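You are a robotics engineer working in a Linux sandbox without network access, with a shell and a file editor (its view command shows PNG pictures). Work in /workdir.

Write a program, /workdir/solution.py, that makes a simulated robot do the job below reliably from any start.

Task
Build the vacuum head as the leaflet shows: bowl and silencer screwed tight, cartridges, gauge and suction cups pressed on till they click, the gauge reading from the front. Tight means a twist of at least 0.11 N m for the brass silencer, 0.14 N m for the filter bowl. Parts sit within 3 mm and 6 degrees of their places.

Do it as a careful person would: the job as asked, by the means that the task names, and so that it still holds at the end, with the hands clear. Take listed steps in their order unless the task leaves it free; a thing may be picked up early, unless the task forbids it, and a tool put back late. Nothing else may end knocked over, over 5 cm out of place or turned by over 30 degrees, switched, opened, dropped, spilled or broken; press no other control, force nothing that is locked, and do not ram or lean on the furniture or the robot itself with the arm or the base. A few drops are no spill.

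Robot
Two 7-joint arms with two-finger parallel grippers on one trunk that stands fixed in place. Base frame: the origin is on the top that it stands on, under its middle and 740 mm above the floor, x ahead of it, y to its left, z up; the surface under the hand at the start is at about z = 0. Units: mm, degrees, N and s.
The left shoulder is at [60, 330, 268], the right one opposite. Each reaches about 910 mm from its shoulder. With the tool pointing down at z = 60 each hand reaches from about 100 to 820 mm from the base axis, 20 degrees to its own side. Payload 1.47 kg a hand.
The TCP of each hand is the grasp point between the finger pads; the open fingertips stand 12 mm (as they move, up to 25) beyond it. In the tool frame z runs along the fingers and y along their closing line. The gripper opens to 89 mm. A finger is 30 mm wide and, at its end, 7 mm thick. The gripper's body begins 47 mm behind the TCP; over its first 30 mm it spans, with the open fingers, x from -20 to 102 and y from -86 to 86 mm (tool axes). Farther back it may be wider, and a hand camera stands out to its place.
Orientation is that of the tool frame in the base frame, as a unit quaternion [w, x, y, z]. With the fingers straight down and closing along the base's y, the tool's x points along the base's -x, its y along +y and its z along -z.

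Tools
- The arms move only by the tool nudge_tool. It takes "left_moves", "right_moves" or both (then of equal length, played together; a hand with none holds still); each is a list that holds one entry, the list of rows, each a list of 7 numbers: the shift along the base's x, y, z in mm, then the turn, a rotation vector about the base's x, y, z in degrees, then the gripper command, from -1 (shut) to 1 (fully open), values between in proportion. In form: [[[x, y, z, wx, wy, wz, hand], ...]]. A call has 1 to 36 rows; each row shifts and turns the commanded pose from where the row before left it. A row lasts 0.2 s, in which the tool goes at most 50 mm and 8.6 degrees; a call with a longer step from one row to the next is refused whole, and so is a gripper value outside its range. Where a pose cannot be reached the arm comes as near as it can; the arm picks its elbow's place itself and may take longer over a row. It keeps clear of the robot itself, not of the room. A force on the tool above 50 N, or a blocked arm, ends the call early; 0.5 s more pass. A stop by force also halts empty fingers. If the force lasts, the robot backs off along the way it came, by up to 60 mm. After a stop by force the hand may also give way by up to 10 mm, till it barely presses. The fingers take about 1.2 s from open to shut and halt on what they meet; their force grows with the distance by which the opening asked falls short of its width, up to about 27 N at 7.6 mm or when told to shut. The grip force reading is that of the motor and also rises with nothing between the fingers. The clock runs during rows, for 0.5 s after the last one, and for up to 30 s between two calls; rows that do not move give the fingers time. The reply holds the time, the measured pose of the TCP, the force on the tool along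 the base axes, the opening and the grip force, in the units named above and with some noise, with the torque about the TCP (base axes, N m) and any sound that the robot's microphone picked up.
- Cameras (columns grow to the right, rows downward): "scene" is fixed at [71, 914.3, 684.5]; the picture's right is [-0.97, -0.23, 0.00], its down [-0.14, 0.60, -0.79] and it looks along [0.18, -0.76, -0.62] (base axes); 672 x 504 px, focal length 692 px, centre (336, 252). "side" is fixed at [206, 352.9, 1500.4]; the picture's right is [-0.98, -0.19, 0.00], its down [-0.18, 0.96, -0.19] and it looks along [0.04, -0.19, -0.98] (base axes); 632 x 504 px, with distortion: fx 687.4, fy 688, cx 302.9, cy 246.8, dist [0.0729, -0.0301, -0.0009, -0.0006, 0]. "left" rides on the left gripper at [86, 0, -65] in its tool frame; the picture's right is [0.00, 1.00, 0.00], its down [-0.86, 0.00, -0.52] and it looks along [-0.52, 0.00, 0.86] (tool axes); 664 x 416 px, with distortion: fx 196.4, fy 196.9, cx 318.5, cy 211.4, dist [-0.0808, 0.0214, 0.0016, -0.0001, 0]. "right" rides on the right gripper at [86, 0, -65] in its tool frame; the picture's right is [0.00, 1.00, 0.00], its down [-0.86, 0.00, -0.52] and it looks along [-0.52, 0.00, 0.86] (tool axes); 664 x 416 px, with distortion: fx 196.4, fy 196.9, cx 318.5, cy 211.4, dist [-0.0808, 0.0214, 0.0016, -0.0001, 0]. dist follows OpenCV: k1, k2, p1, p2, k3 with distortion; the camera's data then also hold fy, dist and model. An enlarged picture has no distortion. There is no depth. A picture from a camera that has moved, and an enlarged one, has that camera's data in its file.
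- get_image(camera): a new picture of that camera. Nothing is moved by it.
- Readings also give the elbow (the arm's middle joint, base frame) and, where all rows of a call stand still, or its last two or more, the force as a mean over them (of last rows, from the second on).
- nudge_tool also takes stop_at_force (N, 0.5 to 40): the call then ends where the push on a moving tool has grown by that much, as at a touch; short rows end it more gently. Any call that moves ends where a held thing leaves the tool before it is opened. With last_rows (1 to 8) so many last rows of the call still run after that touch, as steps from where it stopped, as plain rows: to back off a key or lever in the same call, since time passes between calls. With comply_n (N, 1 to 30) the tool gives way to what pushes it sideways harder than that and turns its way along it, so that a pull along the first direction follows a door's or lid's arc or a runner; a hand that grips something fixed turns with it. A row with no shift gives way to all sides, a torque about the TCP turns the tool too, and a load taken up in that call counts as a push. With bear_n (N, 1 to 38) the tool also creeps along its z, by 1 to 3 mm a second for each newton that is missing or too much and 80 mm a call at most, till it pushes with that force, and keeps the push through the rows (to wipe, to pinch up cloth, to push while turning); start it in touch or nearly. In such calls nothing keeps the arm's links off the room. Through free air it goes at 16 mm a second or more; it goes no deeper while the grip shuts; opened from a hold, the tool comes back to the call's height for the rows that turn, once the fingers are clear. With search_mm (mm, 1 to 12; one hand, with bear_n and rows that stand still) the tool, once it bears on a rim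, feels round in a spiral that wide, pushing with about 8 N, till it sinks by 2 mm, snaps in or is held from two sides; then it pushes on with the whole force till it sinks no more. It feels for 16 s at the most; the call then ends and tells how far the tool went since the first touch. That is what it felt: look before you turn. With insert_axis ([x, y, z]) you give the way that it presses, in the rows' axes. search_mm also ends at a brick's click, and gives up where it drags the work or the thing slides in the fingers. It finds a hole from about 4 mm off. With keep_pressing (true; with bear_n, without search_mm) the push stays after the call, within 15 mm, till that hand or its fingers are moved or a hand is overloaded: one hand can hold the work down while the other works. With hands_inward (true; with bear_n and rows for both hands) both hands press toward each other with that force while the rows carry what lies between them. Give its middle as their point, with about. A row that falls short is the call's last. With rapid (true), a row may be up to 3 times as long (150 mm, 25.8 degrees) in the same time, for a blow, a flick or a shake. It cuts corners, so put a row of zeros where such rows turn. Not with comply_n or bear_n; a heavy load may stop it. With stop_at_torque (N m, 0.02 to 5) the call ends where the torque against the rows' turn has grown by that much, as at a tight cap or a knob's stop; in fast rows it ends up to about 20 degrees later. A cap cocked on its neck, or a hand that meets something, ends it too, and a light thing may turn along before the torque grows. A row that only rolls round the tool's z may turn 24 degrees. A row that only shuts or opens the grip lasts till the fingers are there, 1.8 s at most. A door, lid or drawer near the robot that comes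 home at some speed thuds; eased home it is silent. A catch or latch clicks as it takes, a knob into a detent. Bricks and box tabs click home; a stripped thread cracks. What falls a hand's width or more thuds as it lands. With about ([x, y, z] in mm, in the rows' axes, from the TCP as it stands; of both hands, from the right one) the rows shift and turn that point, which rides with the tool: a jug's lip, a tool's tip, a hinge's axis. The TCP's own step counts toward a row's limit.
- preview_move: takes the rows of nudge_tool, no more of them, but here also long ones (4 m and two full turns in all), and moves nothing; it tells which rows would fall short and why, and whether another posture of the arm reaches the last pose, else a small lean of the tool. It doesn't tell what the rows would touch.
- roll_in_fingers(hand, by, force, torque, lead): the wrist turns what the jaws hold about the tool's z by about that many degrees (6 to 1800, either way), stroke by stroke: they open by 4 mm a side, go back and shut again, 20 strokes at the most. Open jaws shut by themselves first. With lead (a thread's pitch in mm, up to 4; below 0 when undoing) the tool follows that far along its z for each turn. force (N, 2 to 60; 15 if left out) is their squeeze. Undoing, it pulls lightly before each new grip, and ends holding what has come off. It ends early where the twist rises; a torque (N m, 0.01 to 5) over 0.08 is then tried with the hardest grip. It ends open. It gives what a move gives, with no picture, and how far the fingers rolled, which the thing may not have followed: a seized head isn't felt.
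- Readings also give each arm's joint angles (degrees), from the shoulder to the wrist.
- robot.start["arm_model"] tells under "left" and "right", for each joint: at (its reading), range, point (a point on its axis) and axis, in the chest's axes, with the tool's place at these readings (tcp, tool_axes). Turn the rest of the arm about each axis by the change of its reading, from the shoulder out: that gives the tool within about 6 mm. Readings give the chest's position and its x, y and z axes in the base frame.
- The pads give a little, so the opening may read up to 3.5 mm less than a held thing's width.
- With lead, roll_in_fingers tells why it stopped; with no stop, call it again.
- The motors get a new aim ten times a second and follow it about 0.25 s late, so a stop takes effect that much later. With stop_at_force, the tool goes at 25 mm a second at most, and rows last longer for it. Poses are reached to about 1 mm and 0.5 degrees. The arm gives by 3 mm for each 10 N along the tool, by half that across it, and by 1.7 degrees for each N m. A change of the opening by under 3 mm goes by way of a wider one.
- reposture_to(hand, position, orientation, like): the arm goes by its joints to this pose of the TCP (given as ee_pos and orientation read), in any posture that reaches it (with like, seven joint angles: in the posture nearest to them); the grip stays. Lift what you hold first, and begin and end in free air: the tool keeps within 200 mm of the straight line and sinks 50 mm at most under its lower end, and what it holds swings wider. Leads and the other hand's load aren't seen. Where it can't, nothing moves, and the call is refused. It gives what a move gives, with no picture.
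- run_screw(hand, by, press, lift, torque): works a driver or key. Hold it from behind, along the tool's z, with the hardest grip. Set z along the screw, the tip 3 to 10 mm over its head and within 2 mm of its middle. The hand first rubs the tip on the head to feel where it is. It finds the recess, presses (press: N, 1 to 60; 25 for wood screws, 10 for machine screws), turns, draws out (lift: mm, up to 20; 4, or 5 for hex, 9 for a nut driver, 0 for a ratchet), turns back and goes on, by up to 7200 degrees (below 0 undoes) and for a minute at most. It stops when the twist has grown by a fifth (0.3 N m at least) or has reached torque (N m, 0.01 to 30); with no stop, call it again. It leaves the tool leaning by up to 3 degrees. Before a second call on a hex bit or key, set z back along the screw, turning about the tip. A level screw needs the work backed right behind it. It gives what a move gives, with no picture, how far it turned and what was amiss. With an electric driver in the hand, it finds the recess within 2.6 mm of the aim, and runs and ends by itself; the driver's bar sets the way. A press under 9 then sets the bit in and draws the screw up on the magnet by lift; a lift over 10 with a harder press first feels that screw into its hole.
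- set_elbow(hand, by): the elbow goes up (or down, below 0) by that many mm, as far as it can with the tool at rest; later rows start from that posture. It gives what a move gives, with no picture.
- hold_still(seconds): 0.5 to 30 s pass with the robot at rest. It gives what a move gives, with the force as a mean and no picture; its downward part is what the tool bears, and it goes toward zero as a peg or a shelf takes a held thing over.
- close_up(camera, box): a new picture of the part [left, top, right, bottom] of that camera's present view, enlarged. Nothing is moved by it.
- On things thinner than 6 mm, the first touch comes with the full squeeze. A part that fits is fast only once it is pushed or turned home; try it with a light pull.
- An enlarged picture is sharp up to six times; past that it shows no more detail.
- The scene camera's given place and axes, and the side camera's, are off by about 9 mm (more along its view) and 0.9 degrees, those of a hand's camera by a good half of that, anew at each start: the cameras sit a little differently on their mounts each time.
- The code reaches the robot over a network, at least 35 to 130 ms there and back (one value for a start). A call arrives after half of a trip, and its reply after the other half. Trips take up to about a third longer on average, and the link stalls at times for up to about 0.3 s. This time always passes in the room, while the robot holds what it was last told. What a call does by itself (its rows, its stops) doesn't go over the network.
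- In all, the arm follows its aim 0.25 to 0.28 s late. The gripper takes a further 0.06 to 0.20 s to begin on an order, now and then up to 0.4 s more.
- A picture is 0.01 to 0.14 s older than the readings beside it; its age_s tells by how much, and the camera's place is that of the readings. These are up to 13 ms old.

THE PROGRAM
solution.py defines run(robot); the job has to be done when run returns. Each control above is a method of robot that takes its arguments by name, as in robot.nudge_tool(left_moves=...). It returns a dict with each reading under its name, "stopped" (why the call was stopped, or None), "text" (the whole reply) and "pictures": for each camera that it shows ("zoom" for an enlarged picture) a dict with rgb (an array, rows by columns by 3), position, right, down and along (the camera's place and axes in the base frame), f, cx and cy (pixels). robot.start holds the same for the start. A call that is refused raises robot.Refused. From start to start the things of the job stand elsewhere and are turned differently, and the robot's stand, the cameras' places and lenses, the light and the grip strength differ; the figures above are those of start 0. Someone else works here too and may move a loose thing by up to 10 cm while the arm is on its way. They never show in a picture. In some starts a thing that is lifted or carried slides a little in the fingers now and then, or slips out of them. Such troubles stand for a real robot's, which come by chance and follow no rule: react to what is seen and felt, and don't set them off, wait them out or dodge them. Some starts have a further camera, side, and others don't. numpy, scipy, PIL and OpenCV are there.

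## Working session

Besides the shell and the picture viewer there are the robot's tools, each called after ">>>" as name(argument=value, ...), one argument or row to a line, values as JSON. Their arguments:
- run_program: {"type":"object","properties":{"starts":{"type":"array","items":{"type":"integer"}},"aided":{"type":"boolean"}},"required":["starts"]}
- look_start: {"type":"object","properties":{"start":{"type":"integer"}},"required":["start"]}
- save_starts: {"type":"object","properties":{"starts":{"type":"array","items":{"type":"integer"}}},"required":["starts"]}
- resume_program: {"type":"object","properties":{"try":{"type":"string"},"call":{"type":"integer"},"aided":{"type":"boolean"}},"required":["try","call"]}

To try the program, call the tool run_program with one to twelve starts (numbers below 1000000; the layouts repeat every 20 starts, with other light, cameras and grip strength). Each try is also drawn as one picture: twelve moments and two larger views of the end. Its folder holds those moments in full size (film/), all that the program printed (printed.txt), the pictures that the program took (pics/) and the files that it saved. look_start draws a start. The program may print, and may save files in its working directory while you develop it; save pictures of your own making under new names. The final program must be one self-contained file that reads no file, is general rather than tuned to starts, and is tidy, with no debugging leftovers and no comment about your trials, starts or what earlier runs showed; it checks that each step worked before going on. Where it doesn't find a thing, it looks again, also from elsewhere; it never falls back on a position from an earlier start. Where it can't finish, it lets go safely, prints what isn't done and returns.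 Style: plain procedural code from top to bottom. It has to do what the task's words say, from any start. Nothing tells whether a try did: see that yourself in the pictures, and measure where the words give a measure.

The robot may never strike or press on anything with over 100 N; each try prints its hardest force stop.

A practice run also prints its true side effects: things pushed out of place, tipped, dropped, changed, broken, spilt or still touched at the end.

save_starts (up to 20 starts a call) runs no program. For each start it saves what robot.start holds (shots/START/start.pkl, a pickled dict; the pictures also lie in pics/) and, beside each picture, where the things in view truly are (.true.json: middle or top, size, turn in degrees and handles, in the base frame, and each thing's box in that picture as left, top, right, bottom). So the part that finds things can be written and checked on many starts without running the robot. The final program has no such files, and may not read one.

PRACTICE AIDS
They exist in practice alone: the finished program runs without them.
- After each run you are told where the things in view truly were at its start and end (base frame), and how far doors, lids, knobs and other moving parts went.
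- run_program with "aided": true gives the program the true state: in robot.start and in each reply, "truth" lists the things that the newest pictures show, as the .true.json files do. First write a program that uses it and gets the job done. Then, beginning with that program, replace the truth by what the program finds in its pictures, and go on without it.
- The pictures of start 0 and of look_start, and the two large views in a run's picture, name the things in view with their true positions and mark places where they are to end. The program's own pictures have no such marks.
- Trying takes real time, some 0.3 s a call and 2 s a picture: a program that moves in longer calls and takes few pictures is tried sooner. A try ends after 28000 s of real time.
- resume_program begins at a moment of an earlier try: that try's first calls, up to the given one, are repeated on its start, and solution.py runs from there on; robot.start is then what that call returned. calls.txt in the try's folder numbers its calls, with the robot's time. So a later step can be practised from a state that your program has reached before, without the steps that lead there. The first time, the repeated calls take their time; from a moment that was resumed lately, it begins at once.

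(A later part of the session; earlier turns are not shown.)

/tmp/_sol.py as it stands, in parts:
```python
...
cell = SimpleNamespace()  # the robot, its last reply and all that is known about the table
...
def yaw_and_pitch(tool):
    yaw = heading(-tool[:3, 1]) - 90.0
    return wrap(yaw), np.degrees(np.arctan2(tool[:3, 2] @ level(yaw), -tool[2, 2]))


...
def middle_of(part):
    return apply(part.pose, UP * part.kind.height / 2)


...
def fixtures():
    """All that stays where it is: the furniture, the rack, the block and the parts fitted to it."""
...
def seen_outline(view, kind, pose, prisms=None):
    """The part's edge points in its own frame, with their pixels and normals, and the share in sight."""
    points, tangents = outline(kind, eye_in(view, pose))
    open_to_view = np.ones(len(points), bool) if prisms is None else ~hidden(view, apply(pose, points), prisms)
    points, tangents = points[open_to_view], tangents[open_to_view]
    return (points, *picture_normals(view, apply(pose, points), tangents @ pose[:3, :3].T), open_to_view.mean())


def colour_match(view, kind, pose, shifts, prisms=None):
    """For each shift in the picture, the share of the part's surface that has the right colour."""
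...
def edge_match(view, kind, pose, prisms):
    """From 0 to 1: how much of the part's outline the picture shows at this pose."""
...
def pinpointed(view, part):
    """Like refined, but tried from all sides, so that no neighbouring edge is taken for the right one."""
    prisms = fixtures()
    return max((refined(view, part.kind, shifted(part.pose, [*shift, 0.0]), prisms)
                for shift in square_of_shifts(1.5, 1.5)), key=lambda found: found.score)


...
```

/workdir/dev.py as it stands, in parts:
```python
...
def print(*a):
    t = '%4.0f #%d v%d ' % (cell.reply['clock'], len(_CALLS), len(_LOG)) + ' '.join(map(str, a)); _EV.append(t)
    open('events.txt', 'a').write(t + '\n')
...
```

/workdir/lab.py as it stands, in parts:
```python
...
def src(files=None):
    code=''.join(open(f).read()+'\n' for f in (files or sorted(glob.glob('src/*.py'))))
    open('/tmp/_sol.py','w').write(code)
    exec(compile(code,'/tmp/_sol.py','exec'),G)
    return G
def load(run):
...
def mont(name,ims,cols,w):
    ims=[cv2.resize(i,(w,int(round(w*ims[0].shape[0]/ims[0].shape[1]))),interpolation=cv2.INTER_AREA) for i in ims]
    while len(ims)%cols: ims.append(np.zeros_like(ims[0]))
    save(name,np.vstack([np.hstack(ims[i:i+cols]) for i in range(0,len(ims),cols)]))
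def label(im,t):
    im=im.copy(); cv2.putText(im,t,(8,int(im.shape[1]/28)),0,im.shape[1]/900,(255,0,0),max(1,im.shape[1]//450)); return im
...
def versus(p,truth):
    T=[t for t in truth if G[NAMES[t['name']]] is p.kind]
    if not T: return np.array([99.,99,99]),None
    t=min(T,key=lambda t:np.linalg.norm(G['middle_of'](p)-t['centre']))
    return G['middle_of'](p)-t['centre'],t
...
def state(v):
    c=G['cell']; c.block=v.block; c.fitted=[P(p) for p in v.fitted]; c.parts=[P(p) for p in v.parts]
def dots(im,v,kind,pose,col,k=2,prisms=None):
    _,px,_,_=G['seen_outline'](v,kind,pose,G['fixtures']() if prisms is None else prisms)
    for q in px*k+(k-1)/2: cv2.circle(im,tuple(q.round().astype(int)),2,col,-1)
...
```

```bash
cd /workdir; cat > /tmp/a.py <<'E'
from lab import *
src(); globals().update(G)
ims=[]
for run,idx in (('010_start1',[57]),('010_start5',[13,57,58]),('010_start10',[12,13]),('010_start14',[29,31]),('010_start6',[33]),('010_start11',[28]),('010_start2',[52]),('010_start7',[38])):
    V,d=load(run)
    for i in idx:
        v=V[i]; state(v)
        p=min(cell.parts,key=lambda p:np.linalg.norm(middle_of(p)-v.target))
        r=pinpointed(v,p); e,t=versus(p,v.truth)
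        print(run,i,v.tag[:5],p.kind.name,'known-truth',e,'pin-truth',versus(r,v.truth)[0],'edge %.2f colour %.2f insight %.2f'%(edge_match(v,p.kind,r.pose,fixtures()),colour_match(v,p.kind,r.pose,np.zeros((1,2)),fixtures())[0],seen_outline(v,p.kind,r.pose,fixtures())[3]),'pitch %.0f'%yaw_and_pitch(v.tool)[1])
        im=cv2.resize(v.rgb,None,fx=2,fy=2,interpolation=cv2.INTER_CUBIC); dots(im,v,p.kind,r.pose,(255,0,255))
        ims.append(label(im,f'{run[4:]} {i}'))
mont('/tmp/m.png',ims,3,640)
E
rm -f /tmp/m.png; python3 - < /tmp/a.py
```

```text
010_start1 57 pick< tie bar known-truth [ 1.92 -0.14  0.  ] pin-truth [-0.09 -0.23  0.  ] edge 0.74 colour 1.00 insight 1.00 pitch -30
010_start5 13 pick< filter element known-truth [-0.24 -1.1   0.  ] pin-truth [ 0.08 -1.04  0.  ] edge 0.54 colour 0.43 insight 1.00 pitch 0
010_start5 57 pick< sleeve known-truth [-0.09  1.16 -0.1 ] pin-truth [-0.26 -0.62 -0.1 ] edge 0.77 colour 1.00 insight 1.00 pitch -40
010_start5 58 pick< sleeve known-truth [-0.19 -0.54 -0.1 ] pin-truth [ 0.2   1.15 -0.1 ] edge 0.87 colour 1.00 insight 1.00 pitch 45
010_start10 12 pick< filter element known-truth [-1.66  1.62  0.  ] pin-truth [-1.15  0.51  0.  ] edge 0.64 colour 0.86 insight 1.00 pitch -0
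010_start10 13 pick< filter element known-truth [-1.16  0.53  0.  ] pin-truth [-0.65  0.62  0.  ] edge 0.50 colour 0.34 insight 1.00 pitch -0
010_start14 29 pick< cartridge known-truth [0.21 0.62 0.5 ] pin-truth [0.76 7.64 0.5 ] edge 0.63 colour 0.98 insight 1.00 pitch -40
010_start14 31 pick< cartridge known-truth [ 0.3  -0.92  0.5 ] pin-truth [0.07 0.88 0.5 ] edge 0.67 colour 1.00 insight 1.00 pitch -40
010_start6 33 pick< gauge known-truth [ 62.04 -79.71   3.  ] pin-truth [ 63.93 -80.81   3.  ] edge 0.09 colour 0.28 insight 1.00 pitch -0
010_start11 28 pick< cartridge known-truth [ 3.25 -1.64  0.5 ] pin-truth [ 0.19 -2.47  0.5 ] edge 0.67 colour 1.00 insight 1.00 pitch -40
010_start2 52 pick< cartridge known-truth [ 0.39 -0.69 -0.5 ] pin-truth [-0.1 -0.3 -0.5] edge 0.64 colour 0.94 insight 0.81 pitch -20
010_start7 38 pick< sleeve known-truth [  9.99 -63.98   0.  ] pin-truth [  8.42 -65.17   0.  ] edge 0.09 colour 0.00 insight 1.00 pitch -0
```

View /tmp/m.png

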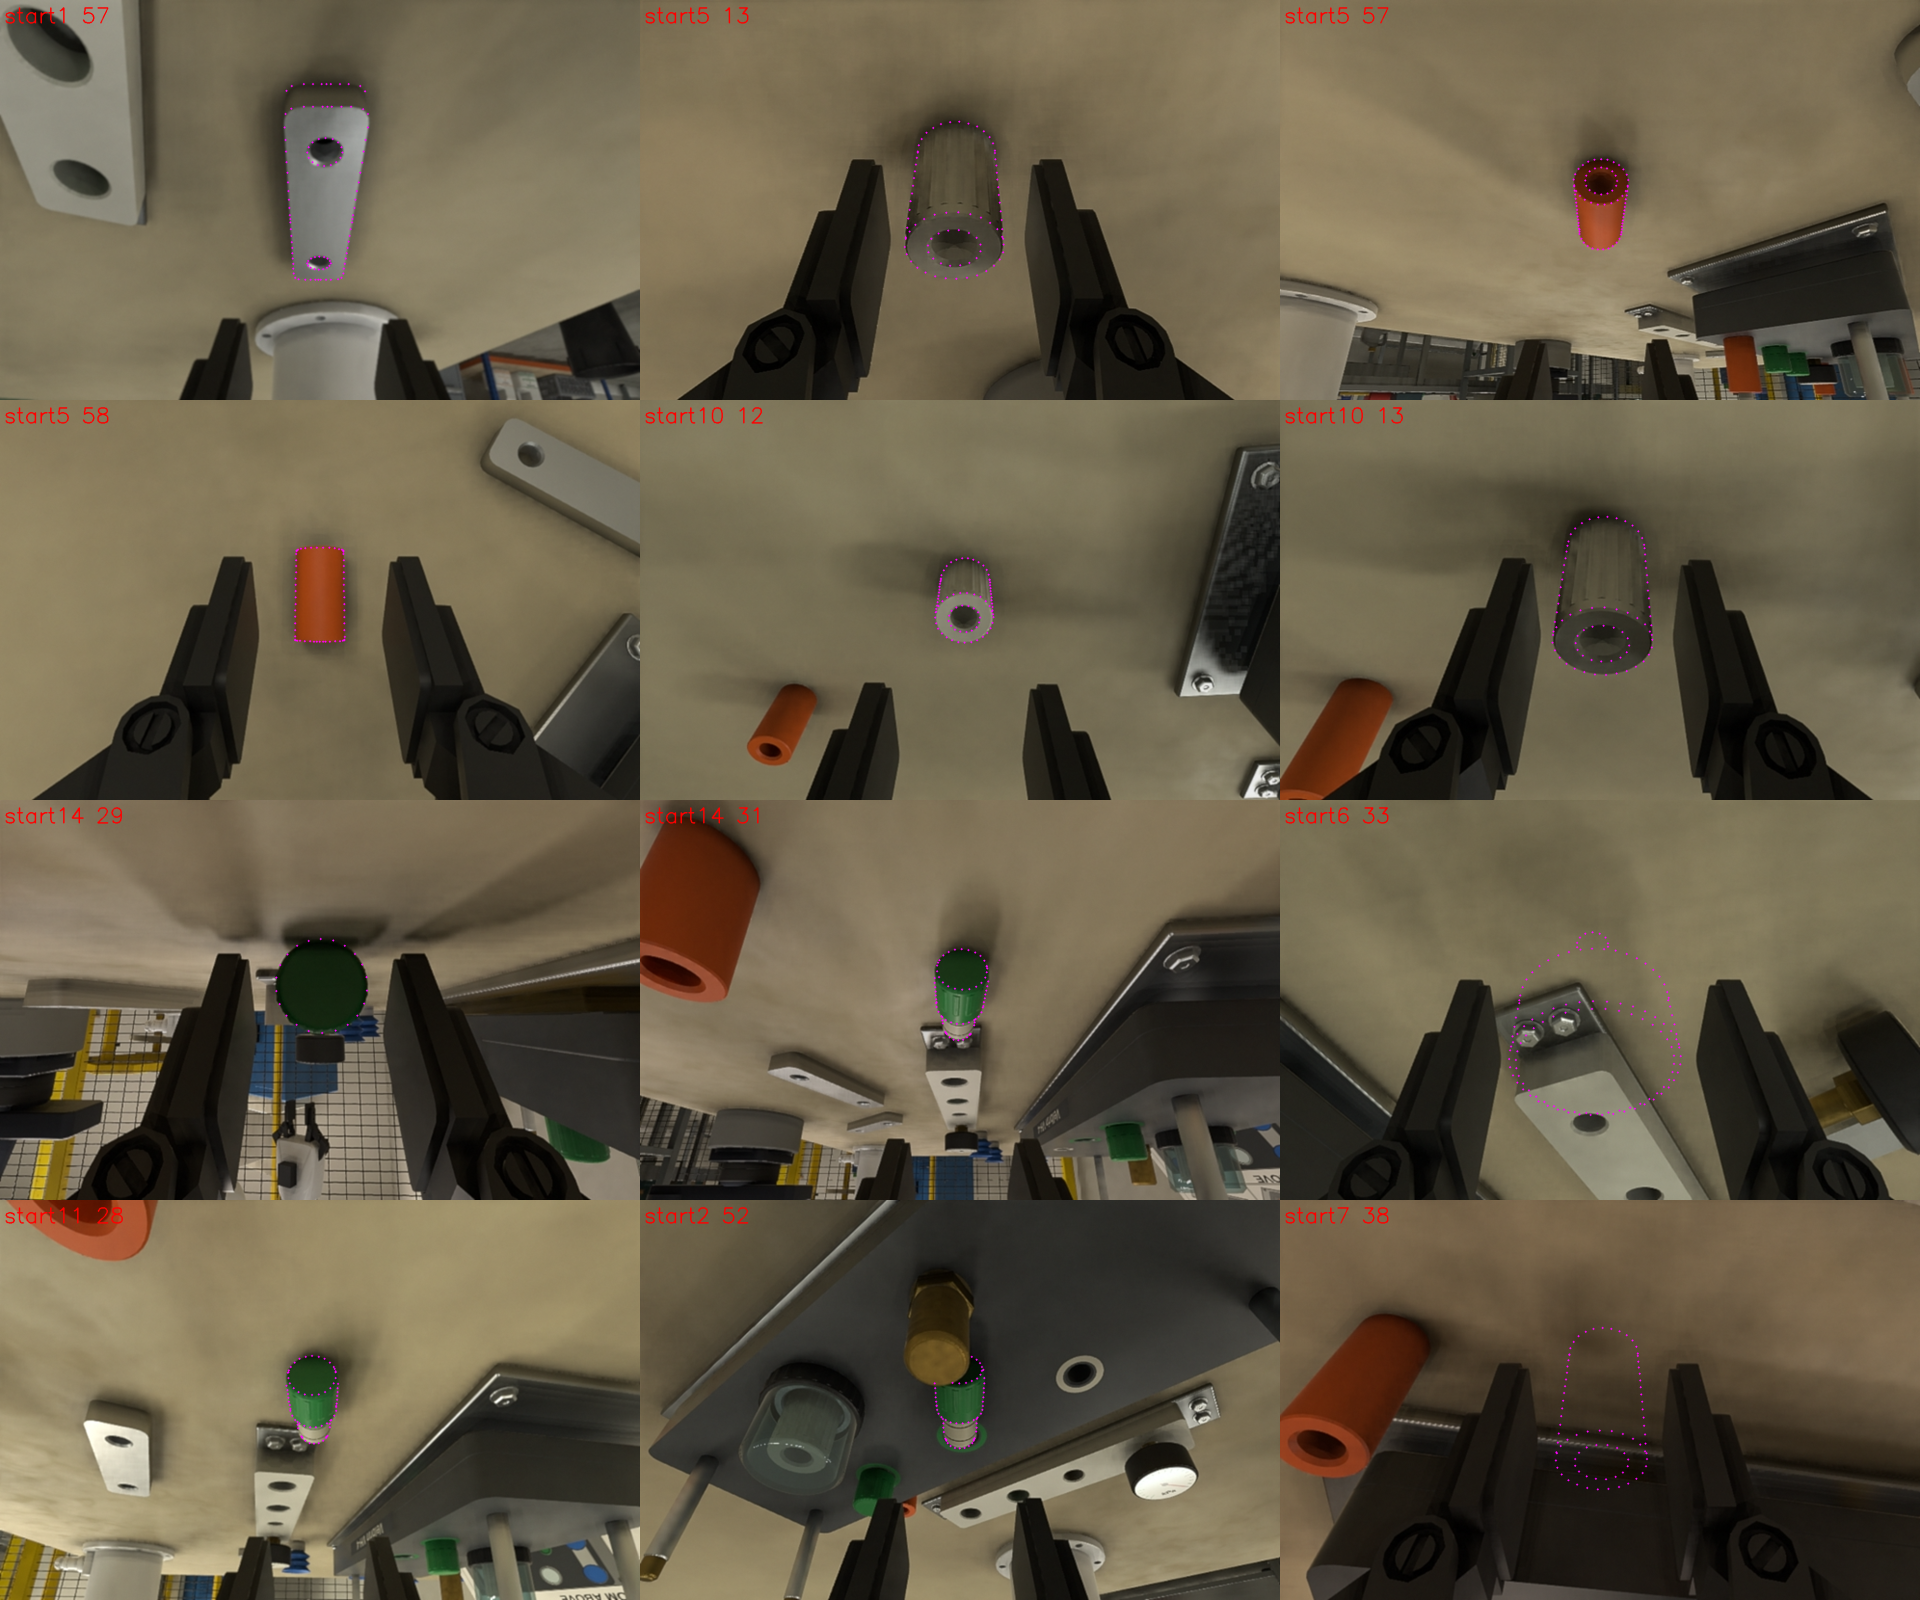

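```bash
cd /workdir && ls && wc -l src/* && cat build.sh && cat src/10_motion.py
```

```text
build.sh
cal008.pkl
dev.py
ev.sh
ev008.py
geo.py
lab.py
mont.py
pics
runs
shots
solution.py
src
start0
xlib.py
  252 src/10_motion.py
   76 src/20_camera.py
   95 src/25_edges.py
   79 src/30_block.py
  113 src/35_parts.py
  135 src/40_room.py
  205 src/45_finding.py
   75 src/50_travel.py
   98 src/55_survey.py
  159 src/60_planning.py
  144 src/70_handling.py
  157 src/80_fitting.py
   75 src/90_main.py
 1663 total
#!/bin/bash
# ./build.sh dev|final
cd /workdir; if [ "$1" = final ]; then cat src/*.py > solution.py; else cat src/*.py dev.py > solution.py; fi; python3 -c "import ast;ast.parse(open('solution.py').read())"; wc -l solution.py
"""Builds the vacuum head with two arms, guided by the hand cameras and the wrist force.

Units are mm, degrees and N. A pose is a 4 x 4 matrix in the base frame. A part's own frame
has its origin in the middle of its foot and its z along its axis.
"""
from types import SimpleNamespace

import cv2
import numpy as np
from scipy.ndimage import gaussian_filter1d, map_coordinates
from scipy.optimize import least_squares
from scipy.spatial.transform import Rotation

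HANDS = ("left", "right")
SIDE = {"left": 1.0, "right": -1.0}
UP = np.array([0.0, 0.0, 1.0])
FULL_GAP = 89.0

cell = SimpleNamespace()  # the robot, its last reply and all that is known about the table


class Trouble(Exception):
    """A step did not work out; the caller looks again and retries."""


# ---------------------------------------------------------------- geometry

def unit(v):
    return v / np.maximum(np.linalg.norm(v, axis=-1, keepdims=True), 1e-9)


def wrap(angle):
    return (angle + 180.0) % 360.0 - 180.0


def heading(v):
    return np.degrees(np.arctan2(v[1], v[0]))


def level(angle):
    """The level unit vector with this heading."""
    return np.array([np.cos(np.radians(angle)), np.sin(np.radians(angle)), 0.0])


def frame(origin=(0, 0, 0), yaw=0.0, tilt=0.0):
    """A pose turned by yaw about the vertical, whose z leans by tilt toward its own x."""
    c, s = np.cos(np.radians(yaw)), np.sin(np.radians(yaw))
    ct, st = np.cos(np.radians(tilt)), np.sin(np.radians(tilt))
    return np.array([[c * ct, -s, c * st, origin[0]],
                     [s * ct, c, s * st, origin[1]],
                     [-st, 0.0, ct, origin[2]],
                     [0.0, 0.0, 0.0, 1.0]])


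def tool_frame(origin, yaw, pitch=0.0):
    """Fingers down, camera side toward yaw; a positive pitch raises the camera side."""
    return frame(origin, yaw, -pitch) @ np.diag([1.0, -1.0, -1.0, 1.0])


def yaw_and_pitch(tool):
    yaw = heading(-tool[:3, 1]) - 90.0
    return wrap(yaw), np.degrees(np.arctan2(tool[:3, 2] @ level(yaw), -tool[2, 2]))


def apply(pose, points):
    return np.asarray(points, float) @ pose[:3, :3].T + pose[:3, 3]


def shifted(pose, by):
    moved = pose.copy()
    moved[:3, 3] += by
    return moved


def at_height(pose, z):
    return shifted(pose, UP * (z - pose[2, 3]))


def turn_between(a, b):
    return Rotation.from_matrix(b[:3, :3] @ a[:3, :3].T).as_rotvec(degrees=True)


# ---------------------------------------------------------------- arms

UPPER_ARM, FOREARM, WRIST_OFFSET, WRIST_TO_TCP = 297.7, 351.2, 76.0, 247.0


def finger_reach(gap):
    """How far the fingertips stand beyond the TCP at this opening."""
    return np.sqrt(55.0 ** 2 - (gap / 2 - 9.0) ** 2) - 29.9


def posture(hand, tool):
    """The arm for this tool pose with the elbow straight up; span is from shoulder to wrist."""
    shoulder, axis = cell.shoulder[hand], tool[:3, 2]
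    behind = tool[:3, 3] - WRIST_TO_TCP * axis
    elbow = shoulder + UP * 100.0
    for _ in range(4):
        inward = unit(np.cross(axis, np.cross(elbow - behind, axis)))
        arm = behind + WRIST_OFFSET * inward - shoulder
        span = np.linalg.norm(arm)
        cos = np.clip((UPPER_ARM ** 2 + span ** 2 - FOREARM ** 2) / (2 * UPPER_ARM * span), -1, 1)
        above = unit(np.cross(arm, np.cross(UP, arm)))
        elbow = shoulder + UPPER_ARM * (cos * arm / span + np.sqrt(1 - cos ** 2) * above)
    return SimpleNamespace(span=span, elbow=elbow, wrist=shoulder + arm,
                           last_joint=np.degrees(np.arctan2(inward @ tool[:3, 1], -inward @ tool[:3, 0])))


def measured(hand):
    w, x, y, z = cell.reply[hand + "_orientation"]
    pose = np.eye(4)
    pose[:3, :3] = Rotation.from_quat([x, y, z, w]).as_matrix()
    pose[:3, 3] = cell.reply[hand + "_ee_pos"]
    return pose


def finger_gap(hand):
    return cell.reply[hand + "_finger_gap"]


def rows_through(start, poses, gap):
    grip = float(np.clip(2 * gap / FULL_GAP - 1, -1, 1))
    return [[*map(float, b[:3, 3] - a[:3, 3]), *map(float, turn_between(a, b)), grip]
            for a, b in zip([start, *poses], poses)]


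def command(control, **arguments):
    """Calls one of the robot's moving controls and keeps its reply. False if it was stopped."""
    try:
        cell.reply = getattr(cell.robot, control)(**arguments)
    except cell.robot.Refused as refusal:
        raise Trouble("%s was refused: %s" % (control, refusal))
    cell.heard += str(cell.reply.get("heard") or "")
    return not cell.reply["stopped"]


def follow(hand, poses, gap=None, **options):
    """Runs the tool through the poses, one to a row. False if it was stopped on the way."""
    if gap is not None:
        cell.gap[hand] = gap
    for first in range(0, len(poses), 36):
        some = poses[first:first + 36]
        rows = rows_through(cell.aim[hand], some, cell.gap[hand])
        through = command("nudge_tool", **{hand + "_moves": [rows]}, **options)
        real = measured(hand)
        astray = (np.linalg.norm(real[:3, 3] - some[-1][:3, 3]) > 4.0
                  or np.linalg.norm(turn_between(real, some[-1])) > 2.0)
        cell.aim[hand] = real if astray or not through or "bear_n" in options else some[-1]
        if not through:
            return False
    return True


def line(start, end, step):
    """Poses along a straight line, with no row longer than step."""
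    shift, turn = end[:3, 3] - start[:3, 3], turn_between(start, end)
    count = int(np.ceil(max(np.linalg.norm(shift) / step, np.linalg.norm(turn) / 6.0, 1e-3)))
    poses = []
    for share in np.arange(1, count + 1) / count:
        pose = shifted(start, share * shift)
        pose[:3, :3] = Rotation.from_rotvec(share * turn, degrees=True).as_matrix() @ start[:3, :3]
        poses.append(pose)
    return poses


def glide(hand, goal, step=25.0, gap=None, **options):
    return follow(hand, line(cell.aim[hand], goal, step), gap, **options)


def settle(hand, goal):
    """Takes up an error with which the arm has reached a pose."""
    for _ in range(3):
        error = goal[:3, 3] - measured(hand)[:3, 3]
        if np.linalg.norm(error[:2]) < 1.0 and abs(error[2]) < 1.5:
            return
        follow(hand, [shifted(goal, cell.aim[hand][:3, 3] - goal[:3, 3] + 0.6 * np.clip(error, -8, 8))])


def lift_elbow(hand):
    """Brings the elbow back on top; left to drift aside, it would run a shoulder joint to its end."""
    if np.linalg.norm(cell.reply[hand + "_elbow"] - posture(hand, cell.aim[hand]).elbow) > 90.0:
        command("set_elbow", hand=hand, by=300.0)


def set_gap(hand, gap):
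    follow(hand, [cell.aim[hand]], gap)


def crossing(hand, start, end, step):
    """Poses from start to end that keep off the arm's own column and within its wrist's range."""
    (yaw0, pitch0), (yaw1, pitch1) = yaw_and_pitch(start), yaw_and_pitch(end)
    column = cell.shoulder[hand] * [1, 1, 0]

    def pose_at(share, turn):
        origin = start[:3, 3] + share * (end[:3, 3] - start[:3, 3])
        ends = [np.linalg.norm((p[:3, 3] - column)[:2]) for p in (start, end)]
        least = min(ends[0] + share * (ends[1] - ends[0]), 240.0)
        out = (origin - column) * [1, 1, 0]
        origin = origin + unit(out) * max(least - np.linalg.norm(out), 0.0)
        return tool_frame(origin, yaw0 + share * turn, pitch0 + share * (pitch1 - pitch0))

    def last_joint_after(turn):
        angles = [posture(hand, pose_at(share, turn)).last_joint for share in np.linspace(0, 1, 13)]
        reading = -SIDE[hand] * cell.reply[hand + "_joint angles"][6]
        here = np.allclose(start[:2], cell.aim[hand][:2])
        return abs((reading + wrap(angles[0] - reading) if here else angles[0]) + wrap(np.diff(angles)).sum())

    short = wrap(yaw1 - yaw0)
    turn = min((short, short - np.copysign(360.0, short)), key=last_joint_after)
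    track = np.array([pose_at(share, turn)[:3, 3] for share in np.linspace(0, 1, 13)])
    longest = 12 * np.linalg.norm(np.diff(track, axis=0), axis=1).max()
    count = int(np.ceil(max(longest / step, np.hypot(turn, pitch1 - pitch0) / 7.5, 1e-3)))
    pace = np.array([0.4] + [1.0] * count + [0.4]) if count > 2 else np.ones(count)
    return [pose_at(share, turn) for share in np.cumsum(pace) / pace.sum()]


def route(hand, start, goal, height, step):
    """Straight up to the height, across, and straight down to the goal."""
    over_start = at_height(start, max(start[2, 3], height))
    over_goal = at_height(goal, max(goal[2, 3], height))
    poses = line(start, over_start, 20.0) if height > start[2, 3] else []
    poses += crossing(hand, over_start, over_goal, step)
    return poses + (line(over_goal, goal, 20.0) if height > goal[2, 3] else [])


def reachable(hand, poses):
    """Asks the robot whether the arm can follow these poses from where it is."""
    some = poses[::-1][::int(np.ceil(len(poses) / 36))][::-1]
    rows = rows_through(cell.aim[hand], some, cell.gap[hand])
    try:
        reply = cell.robot.preview_move(**{hand + "_moves": [rows]})
    except cell.robot.Refused:
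        return False
    return "fall short" not in reply["text"]


def connect(robot):
    cell.robot, cell.reply, cell.heard = robot, robot.start, ""
    chest = np.array(robot.start["chest position"])
    cell.shoulder = {hand: chest + robot.start["arm_model"][hand]["point"][1] for hand in HANDS}
    cell.aim = {hand: measured(hand) for hand in HANDS}
    cell.gap = {hand: FULL_GAP for hand in HANDS}
    cell.holding = {hand: None for hand in HANDS}
    cell.lens = {hand: robot.start["pictures"][hand] for hand in HANDS}
    cell.mount_error = {hand: np.zeros(7) for hand in HANDS}
    cell.camera_in_tool = {hand: np.linalg.inv(measured(hand)) @ view_of(hand, cell.lens[hand]).nominal
                           for hand in HANDS}
    cell.table_colour = {hand: table_colour(view_of(hand, cell.lens[hand])) for hand in HANDS}
    cell.block, cell.block_for, cell.leaflet = None, {}, None
    cell.hand, cell.tangled, cell.parts, cell.fitted = "right", set(), [], []
```

```bash
cd /workdir && cat src/00* src/20_camera.py src/25_edges.py src/35_parts.py
```

```text
# ---------------------------------------------------------------- cameras

def view_of(hand, picture):
    """A hand camera's picture with the tool's pose at that moment."""
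    pose = np.eye(4)
    axes = np.column_stack([picture["right"], picture["down"], picture["along"]])
    pose[:3, :3] = Rotation.from_matrix(axes).as_matrix()
    pose[:3, 3] = picture["position"]
    return SimpleNamespace(hand=hand, rgb=picture["rgb"], nominal=pose, tool=measured(hand),
                           gap=finger_gap(hand), f=picture["f"], dist=picture.get("dist"),
                           centre=np.array([picture["cx"], picture["cy"]]), cache={})


def camera_pose(view, error=None):
    """The camera's pose with its mounting error (shift, turn, focal length in %) taken out."""
    error = cell.mount_error[view.hand] if error is None else error
    mount = np.eye(4)
    mount[:3, :3] = cv2.Rodrigues(np.radians(error[3:6]))[0]
    mount[:3, 3] = error[:3]
    return view.nominal @ mount, view.f * (1 + error[6] / 100)


def lens_gain(view, flat):
    if view.dist is None:
        return 1.0
    r2 = (flat ** 2).sum(-1, keepdims=True)
    return 1 + view.dist[0] * r2 + view.dist[1] * r2 ** 2


def project(view, points, error=None):
    pose, f = camera_pose(view, error)
    local = (np.asarray(points, float) - pose[:3, 3]) @ pose[:3, :3]
    flat = local[..., :2] / np.maximum(local[..., 2:], 1.0)
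    return view.centre + f * flat * lens_gain(view, flat)


def on_plane(view, pixels, z):
    """Where the rays through these pixels meet the level plane at height z."""
    pose, f = camera_pose(view)
    bent = flat = (np.asarray(pixels, float) - view.centre) / f
    for _ in range(0 if view.dist is None else 12):
        flat = bent / lens_gain(view, flat)
    rays = np.concatenate([flat, np.ones_like(flat[..., :1])], -1) @ pose[:3, :3].T
    return pose[:3, 3] + rays * (z - pose[2, 3]) / np.minimum(rays[..., 2:], -1e-3)


def pixels_per_mm(view, point):
    pose, f = camera_pose(view)
    return f / max((point - pose[:3, 3]) @ pose[:3, 2], 1.0)


def in_picture(view, pixels, margin=1):
    rows, columns = view.rgb.shape[:2]
    return ((pixels >= margin) & (pixels < np.array([columns, rows]) - 1 - margin)).all(-1)


def sample(image, pixels):
    return map_coordinates(image, [pixels[..., 1], pixels[..., 0]], order=1, mode="nearest")


def nearest(image, pixels):
    columns = np.clip(pixels[..., 0] + 0.5, 0, image.shape[1] - 1).astype(int)
    return image[np.clip(pixels[..., 1] + 0.5, 0, image.shape[0] - 1).astype(int), columns]


def look(hand, target, radius):
    """An enlarged picture that holds a ball of this radius round the target."""
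    whole = view_of(hand, cell.lens[hand])
    whole.nominal = measured(hand) @ cell.camera_in_tool[hand]
    rows, columns = whole.rgb.shape[:2]
    half = np.clip(radius * pixels_per_mm(whole, target), rows / 12, rows / 2) * np.array([columns / rows, 1])
    middle = np.clip(project(whole, target), half, np.array([columns, rows]) - half)
    reply = cell.robot.close_up(camera=hand, box=[*map(float, middle - half), *map(float, middle + half)])
    return view_of(hand, reply["pictures"]["zoom"])


# ---------------------------------------------------------------- colours and edges

def log_colour(rgb):
    """Brightness, red over green and blue over green, as logarithms."""
    red, green, blue = np.moveaxis(np.log(np.asarray(rgb, np.float32) + 5.0), -1, 0)
    return np.stack([(red + green + blue) / 3, red - green, blue - green], -1)


def table_colour(view):
    """The commonest warm colour in the picture."""
    colours = log_colour(view.rgb[::3, ::3]).reshape(-1, 3)
    warmth = colours[:, 1] - colours[:, 2]
    return np.median(colours[warmth > np.percentile(warmth, 80) - 0.12], axis=0)


def against_table(view):
    """Each pixel's log colour less that of the table near it, so that the light drops out."""
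    colours = log_colour(cv2.GaussianBlur(view.rgb, (0, 0), 0.8)) - cell.table_colour[view.hand]
    small = colours[::4, ::4]
    table = ((np.abs(small) < [0.6, 0.06, 0.07]).all(-1, keepdims=True)).astype(np.float32)
    near = cv2.GaussianBlur(small * table, (0, 0), 12) / (cv2.GaussianBlur(table, (0, 0), 12)[..., None] + 0.05)
    return colours - cv2.resize(near, colours.shape[1::-1])


def colour_mask(view, name):
    """The pixels that have this colour."""
    if name not in view.cache:
        light, red, blue = np.moveaxis(against_table(view), -1, 0)
        cool, dull = blue - red, (red > -0.25) & (blue < 0.5)
        view.cache.update(
            blue=(blue > 0.45) & (red < -0.2),
            orange=red > 0.28,
            green=(red < -0.25) & (blue < 0.2),
            brass=(cool < -0.12) & (red < 0.28),
            plain=dull & ((cool > 0.07) | (cool > -0.03) & (light < -0.8)),
            metal=dull & (cool > 0.12) & (light > -0.9),
            pale=dull & (cool > 0.035) & (light > -0.6),
            bright=dull & (cool > 0.07) & (light > -0.2),
            dark=dull & (light < -0.55))
    return view.cache[name]


def contrast(view):
    """Brightness and two colour differences, in parts of the table's brightness."""
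    if "contrast" not in view.cache:
        red, green, blue = np.moveaxis(view.rgb.astype(np.float32), -1, 0)
        channels = np.stack([(red + green + blue) / 3, 1.5 * (red - green), red + green - 2 * blue])
        view.cache["contrast"] = channels / np.float32(np.exp(cell.table_colour[view.hand][0]))
    return view.cache["contrast"]


def edge_strength(view, pixels, normals, blur):
    """From 0 to 1: how clearly an edge with that normal runs through each pixel."""
    if ("edges", blur) not in view.cache:
        smooth = np.array([cv2.GaussianBlur(channel, (0, 0), blur) for channel in contrast(view)])
        down, right = np.gradient(smooth * np.float32(2.5 * np.hypot(blur, 1.0)), axis=(1, 2))
        view.cache["edges", blur] = np.dstack([(right * right).sum(0), (right * down).sum(0),
                                               (down * down).sum(0)])
    xx, xy, yy = np.moveaxis(nearest(view.cache["edges", blur], pixels), -1, 0)
    across = xx * normals[..., 0] ** 2 + 2 * xy * normals[..., 0] * normals[..., 1] + yy * normals[..., 1] ** 2
    across, along = np.sqrt(np.abs(across)), np.sqrt(np.abs(xx + yy - across))
    return np.clip((across - 1.5 * along) / (across + 0.05), 0.0, 1.0)


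def picture_normals(view, points, tangents):
    """The pixels of points on an outline, and the outline's normals there."""
    pixels = project(view, points)
    along = unit(project(view, points + 0.1 * tangents) - pixels)
    return pixels, along[..., ::-1] * [1, -1]


def nearest_edges(view, pixels, normals, reach):
    """Along each normal, the strongest edge within about this many pixels, and its weight."""
    steps = np.linspace(-1.0, 1.0, 41) * (reach + 3.0)
    lines = pixels[:, None] + steps[:, None] * normals[:, None]
    spacing = steps[1] - steps[0]
    slopes = [gaussian_filter1d(sample(channel, lines), max(0.9 / spacing, 1.0), order=1, mode="nearest")
              for channel in contrast(view)]
    slope = np.linalg.norm(slopes, axis=0) / spacing
    peaks = (slope[:, 1:-1] >= slope[:, :-2]) & (slope[:, 1:-1] > slope[:, 2:])
    merit = peaks * np.minimum(slope[:, 1:-1], 0.08) * np.exp(-(steps[1:-1] / reach) ** 2)
    rows, best = np.arange(len(pixels)), merit.argmax(1) + 1
    before, peak, after = (slope[rows, best + k] for k in (-1, 0, 1))
    between = np.clip(0.5 * (after - before) / np.maximum(2 * peak - before - after, 1e-9), -0.5, 0.5)
    weight = np.minimum(merit.max(1) / 0.025, 1.0) * in_picture(view, pixels, reach)
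    return pixels + (steps[best] + between * spacing)[:, None] * normals, weight


def circle(centre, radius, count):
    """Points and tangents of a level circle."""
    angles = np.arange(count) * 2 * np.pi / count
    spokes = np.column_stack([np.cos(angles), np.sin(angles), np.zeros(count)])
    return np.asarray(centre, float) + radius * spokes, np.cross(UP, spokes)


# ---------------------------------------------------------------- the parts

class Kind(SimpleNamespace):
    """The shape, colours and grip of one sort of part."""
    __eq__, __hash__ = object.__eq__, object.__hash__


def stretch(start, end, spacing=3.0):
    """Points and tangents of a straight edge."""
    start, end = np.asarray(start, float), np.asarray(end, float)
    count = int(np.ceil(np.linalg.norm(end - start) / spacing))
    points = start + np.outer((np.arange(count) + 0.5) / count, end - start)
    return points, np.tile(unit(end - start), (count, 1))


def joined(pieces):
    return [np.concatenate(column) for column in zip(*pieces)]


def round_kind(name, profile, tilts, **facts):
    """A turned part. Each corner of its profile is (radius, height, colour from there on)."""
    corners = np.array([corner[:2] for corner in profile], float)
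    runs = unit(np.diff(corners, axis=0))
    rims, skin = [], []
    for k, (radius, z, colour) in enumerate(profile):
        sharp = k in (0, len(runs)) or runs[k - 1, 0] * runs[k, 1] - runs[k - 1, 1] * runs[k, 0] > 0.5
        if radius > 0 and (sharp or colour != profile[k - 1][2]):
            rims.append(circle([0, 0, z], radius, int(2 * radius) + 4))
        if colour:
            for r, _, height in stretch([radius, 0, z], np.insert(corners[k + 1], 1, 0), 7.0)[0]:
                ring = circle([0, 0, height], r, int(r) + 2)[0]
                normals = unit(ring * [1, 1, 0]) * runs[k, 1] - UP * runs[k, 0]
                skin.append((ring, normals, np.full(len(ring), colour, object)))
    walls = [(low, high) for low, high in zip(corners, corners[1:]) if high[1] - low[1] > 2.5]
    return Kind(name=name, corners=corners, core=np.zeros(2), rims=joined(rims), skin=joined(skin),
                walls=walls, tilts=tilts, height=corners[-1, 1], radius=corners[:, 0].max(), **facts)


def bar_kind(name, **facts):
    """A flat bar, 110 by 28 by 12 with round corners, with a hole for each post."""
    core, rims = np.array([50.0, 9.0]), []
    for z in (0.0, 12.0):
        points, tangents = circle([0, 0, z], 5.0, 12)
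        rims.append((points + np.sign(points.round(3)) * [*core, 0], tangents))
        for side in (1, -1):
            rims += [stretch([-50, 14 * side, z], [50, 14 * side, z], 5.0),
                     stretch([55 * side, -9, z], [55 * side, 9, z]), circle([37 * side, 0, z], 6.3, 16)]
    top = np.array([[x, y, 12.0] for x in (-49, -24, -12, 0, 12, 24, 49) for y in (-10, -3, 3, 10)])
    return Kind(name=name, corners=np.array([[5.0, 0.0], [5.0, 12.0]]), core=core, rims=joined(rims),
                skin=[top, np.tile(UP, (len(top), 1)), np.full(len(top), "metal", object)],
                walls=[], tilts=(0.0,), height=12.0, radius=5.0, **facts)


# tilts: the ways it can lie; hold: the height at which it is gripped; width: its width there.
ELEMENT = round_kind("filter element", [(6.4, 0, "pale"), (11.9, 0, "pale"), (11.9, 35.7, "pale"), (6.4, 36, None)],
                     (0.0, 90.0), key="plain", hold=28.0, width=24.0)
BOWL = round_kind("filter bowl", [(18, 0, "dark"), (22.6, 0.4, "dark"), (22.4, 12.2, "dark"), (20.6, 12.2, "plain"),
                                  (20.4, 39, "plain"), (19.2, 41.8, "plain"), (0, 43, None)],
                  (0.0, 94.0, 180.0), key="plain", hold=30.0, width=40.6)
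SILENCER = round_kind("silencer", [(0, 0, "brass"), (6.4, 0, "brass"), (6.4, 10, "brass"), (11.3, 10, "brass"),
                                   (11.3, 17.8, "brass"), (10.4, 17.8, "brass"), (10.4, 45, "brass"),
                                   (9, 47.9, "brass"), (0, 48, None)],
                      (0.0, 91.0, 180.0), key="brass", hold=33.0, width=21.0)
CARTRIDGE = round_kind("cartridge", [(0, 0, "pale"), (7, 0.4, "pale"), (8, 4, "pale"), (8, 21.5, "green"),
                                     (10.5, 21.6, "green"), (10.5, 40, "green"), (9.4, 43, "green"), (0, 43, None)],
                       (0.0, 90.0, 180.0), key="green", hold=35.0, width=21.0)
GAUGE = round_kind("gauge", [(0, 0, None), (4.9, 0, None), (4.9, 18, None), (8, 18, None), (8, 26, "dark"),
                             (19.8, 27.6, "dark"), (19.8, 45.4, "dark"), (18.2, 46, "bright"), (0, 46, None)],
                   (0.0, 90.0, 60.0, 180.0), key="plain", hold=37.0, width=40.0)
SLEEVE = round_kind("sleeve", [(6.4, 0, "orange"), (10.9, 0.5, "orange"), (10.9, 39.7, "orange"), (6.4, 40, None)],
                    (0.0, 90.0), key="orange", hold=30.0, width=22.0)
CUP = round_kind("suction cup", [(4.7, 0, "plain"), (12, 0, "plain"), (12, 14, "blue"), (12.5, 16.5, "blue"),
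                                 (19.4, 20.9, "blue"), (12.5, 26, "blue"), (19.4, 30.8, "blue"),
                                 (12.5, 35.5, "blue"), (20.4, 41.9, "blue"), (0, 42, None)],
                 (0.0, 87.0, 71.0, 180.0), key="blue", hold=27.0, width=41.0)
BAR = bar_kind("tie bar", key="plain", hold=10.0, width=28.0)
KINDS = (CUP, SLEEVE, CARTRIDGE, SILENCER, GAUGE, BOWL, BAR, ELEMENT)


def tilt_of(pose):
    return np.degrees(np.arctan2(pose[:3, 2] @ level(yaw_of(pose)), pose[2, 2]))


def yaw_of(pose):
    return wrap(heading(pose[:3, 1]) - 90.0)


def middle_of(part):
    return apply(part.pose, UP * part.kind.height / 2)


def shaded(kind, points, eye):
    """Which of a part's own points its own body hides from the eye (all in its frame)."""
    probes = points[:, None] + np.geomspace(1.0, 50.0, 16)[:, None] * unit(eye - points)[:, None]
    out = np.linalg.norm(np.maximum(np.abs(probes[..., :2]) - kind.core, 0.0), axis=-1)
    body = np.interp(probes[..., 2], kind.corners[:, 1], kind.corners[:, 0], left=-1.0, right=-1.0)
    return (out < body - 0.2).any(1)


def outline(kind, eye):
    """Points and tangents, in the part's frame, of the edges that an eye there sees."""
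    pieces = [kind.rims]
    for (r0, z0), (r1, z1) in kind.walls:
        cos = (r0 + (r1 - r0) / (z1 - z0) * (eye[2] - z0)) / max(np.hypot(*eye[:2]), 1e-6)
        if abs(cos) < 1:
            for side in (1, -1):
                spoke = level(heading(eye) + side * np.degrees(np.arccos(cos)))
                pieces.append(stretch(r0 * spoke + z0 * UP, r1 * spoke + z1 * UP))
    points, tangents = joined(pieces)
    seen = ~shaded(kind, points, eye)
    return points[seen], tangents[seen]

cat: 'src/00*': No such file or directory
```

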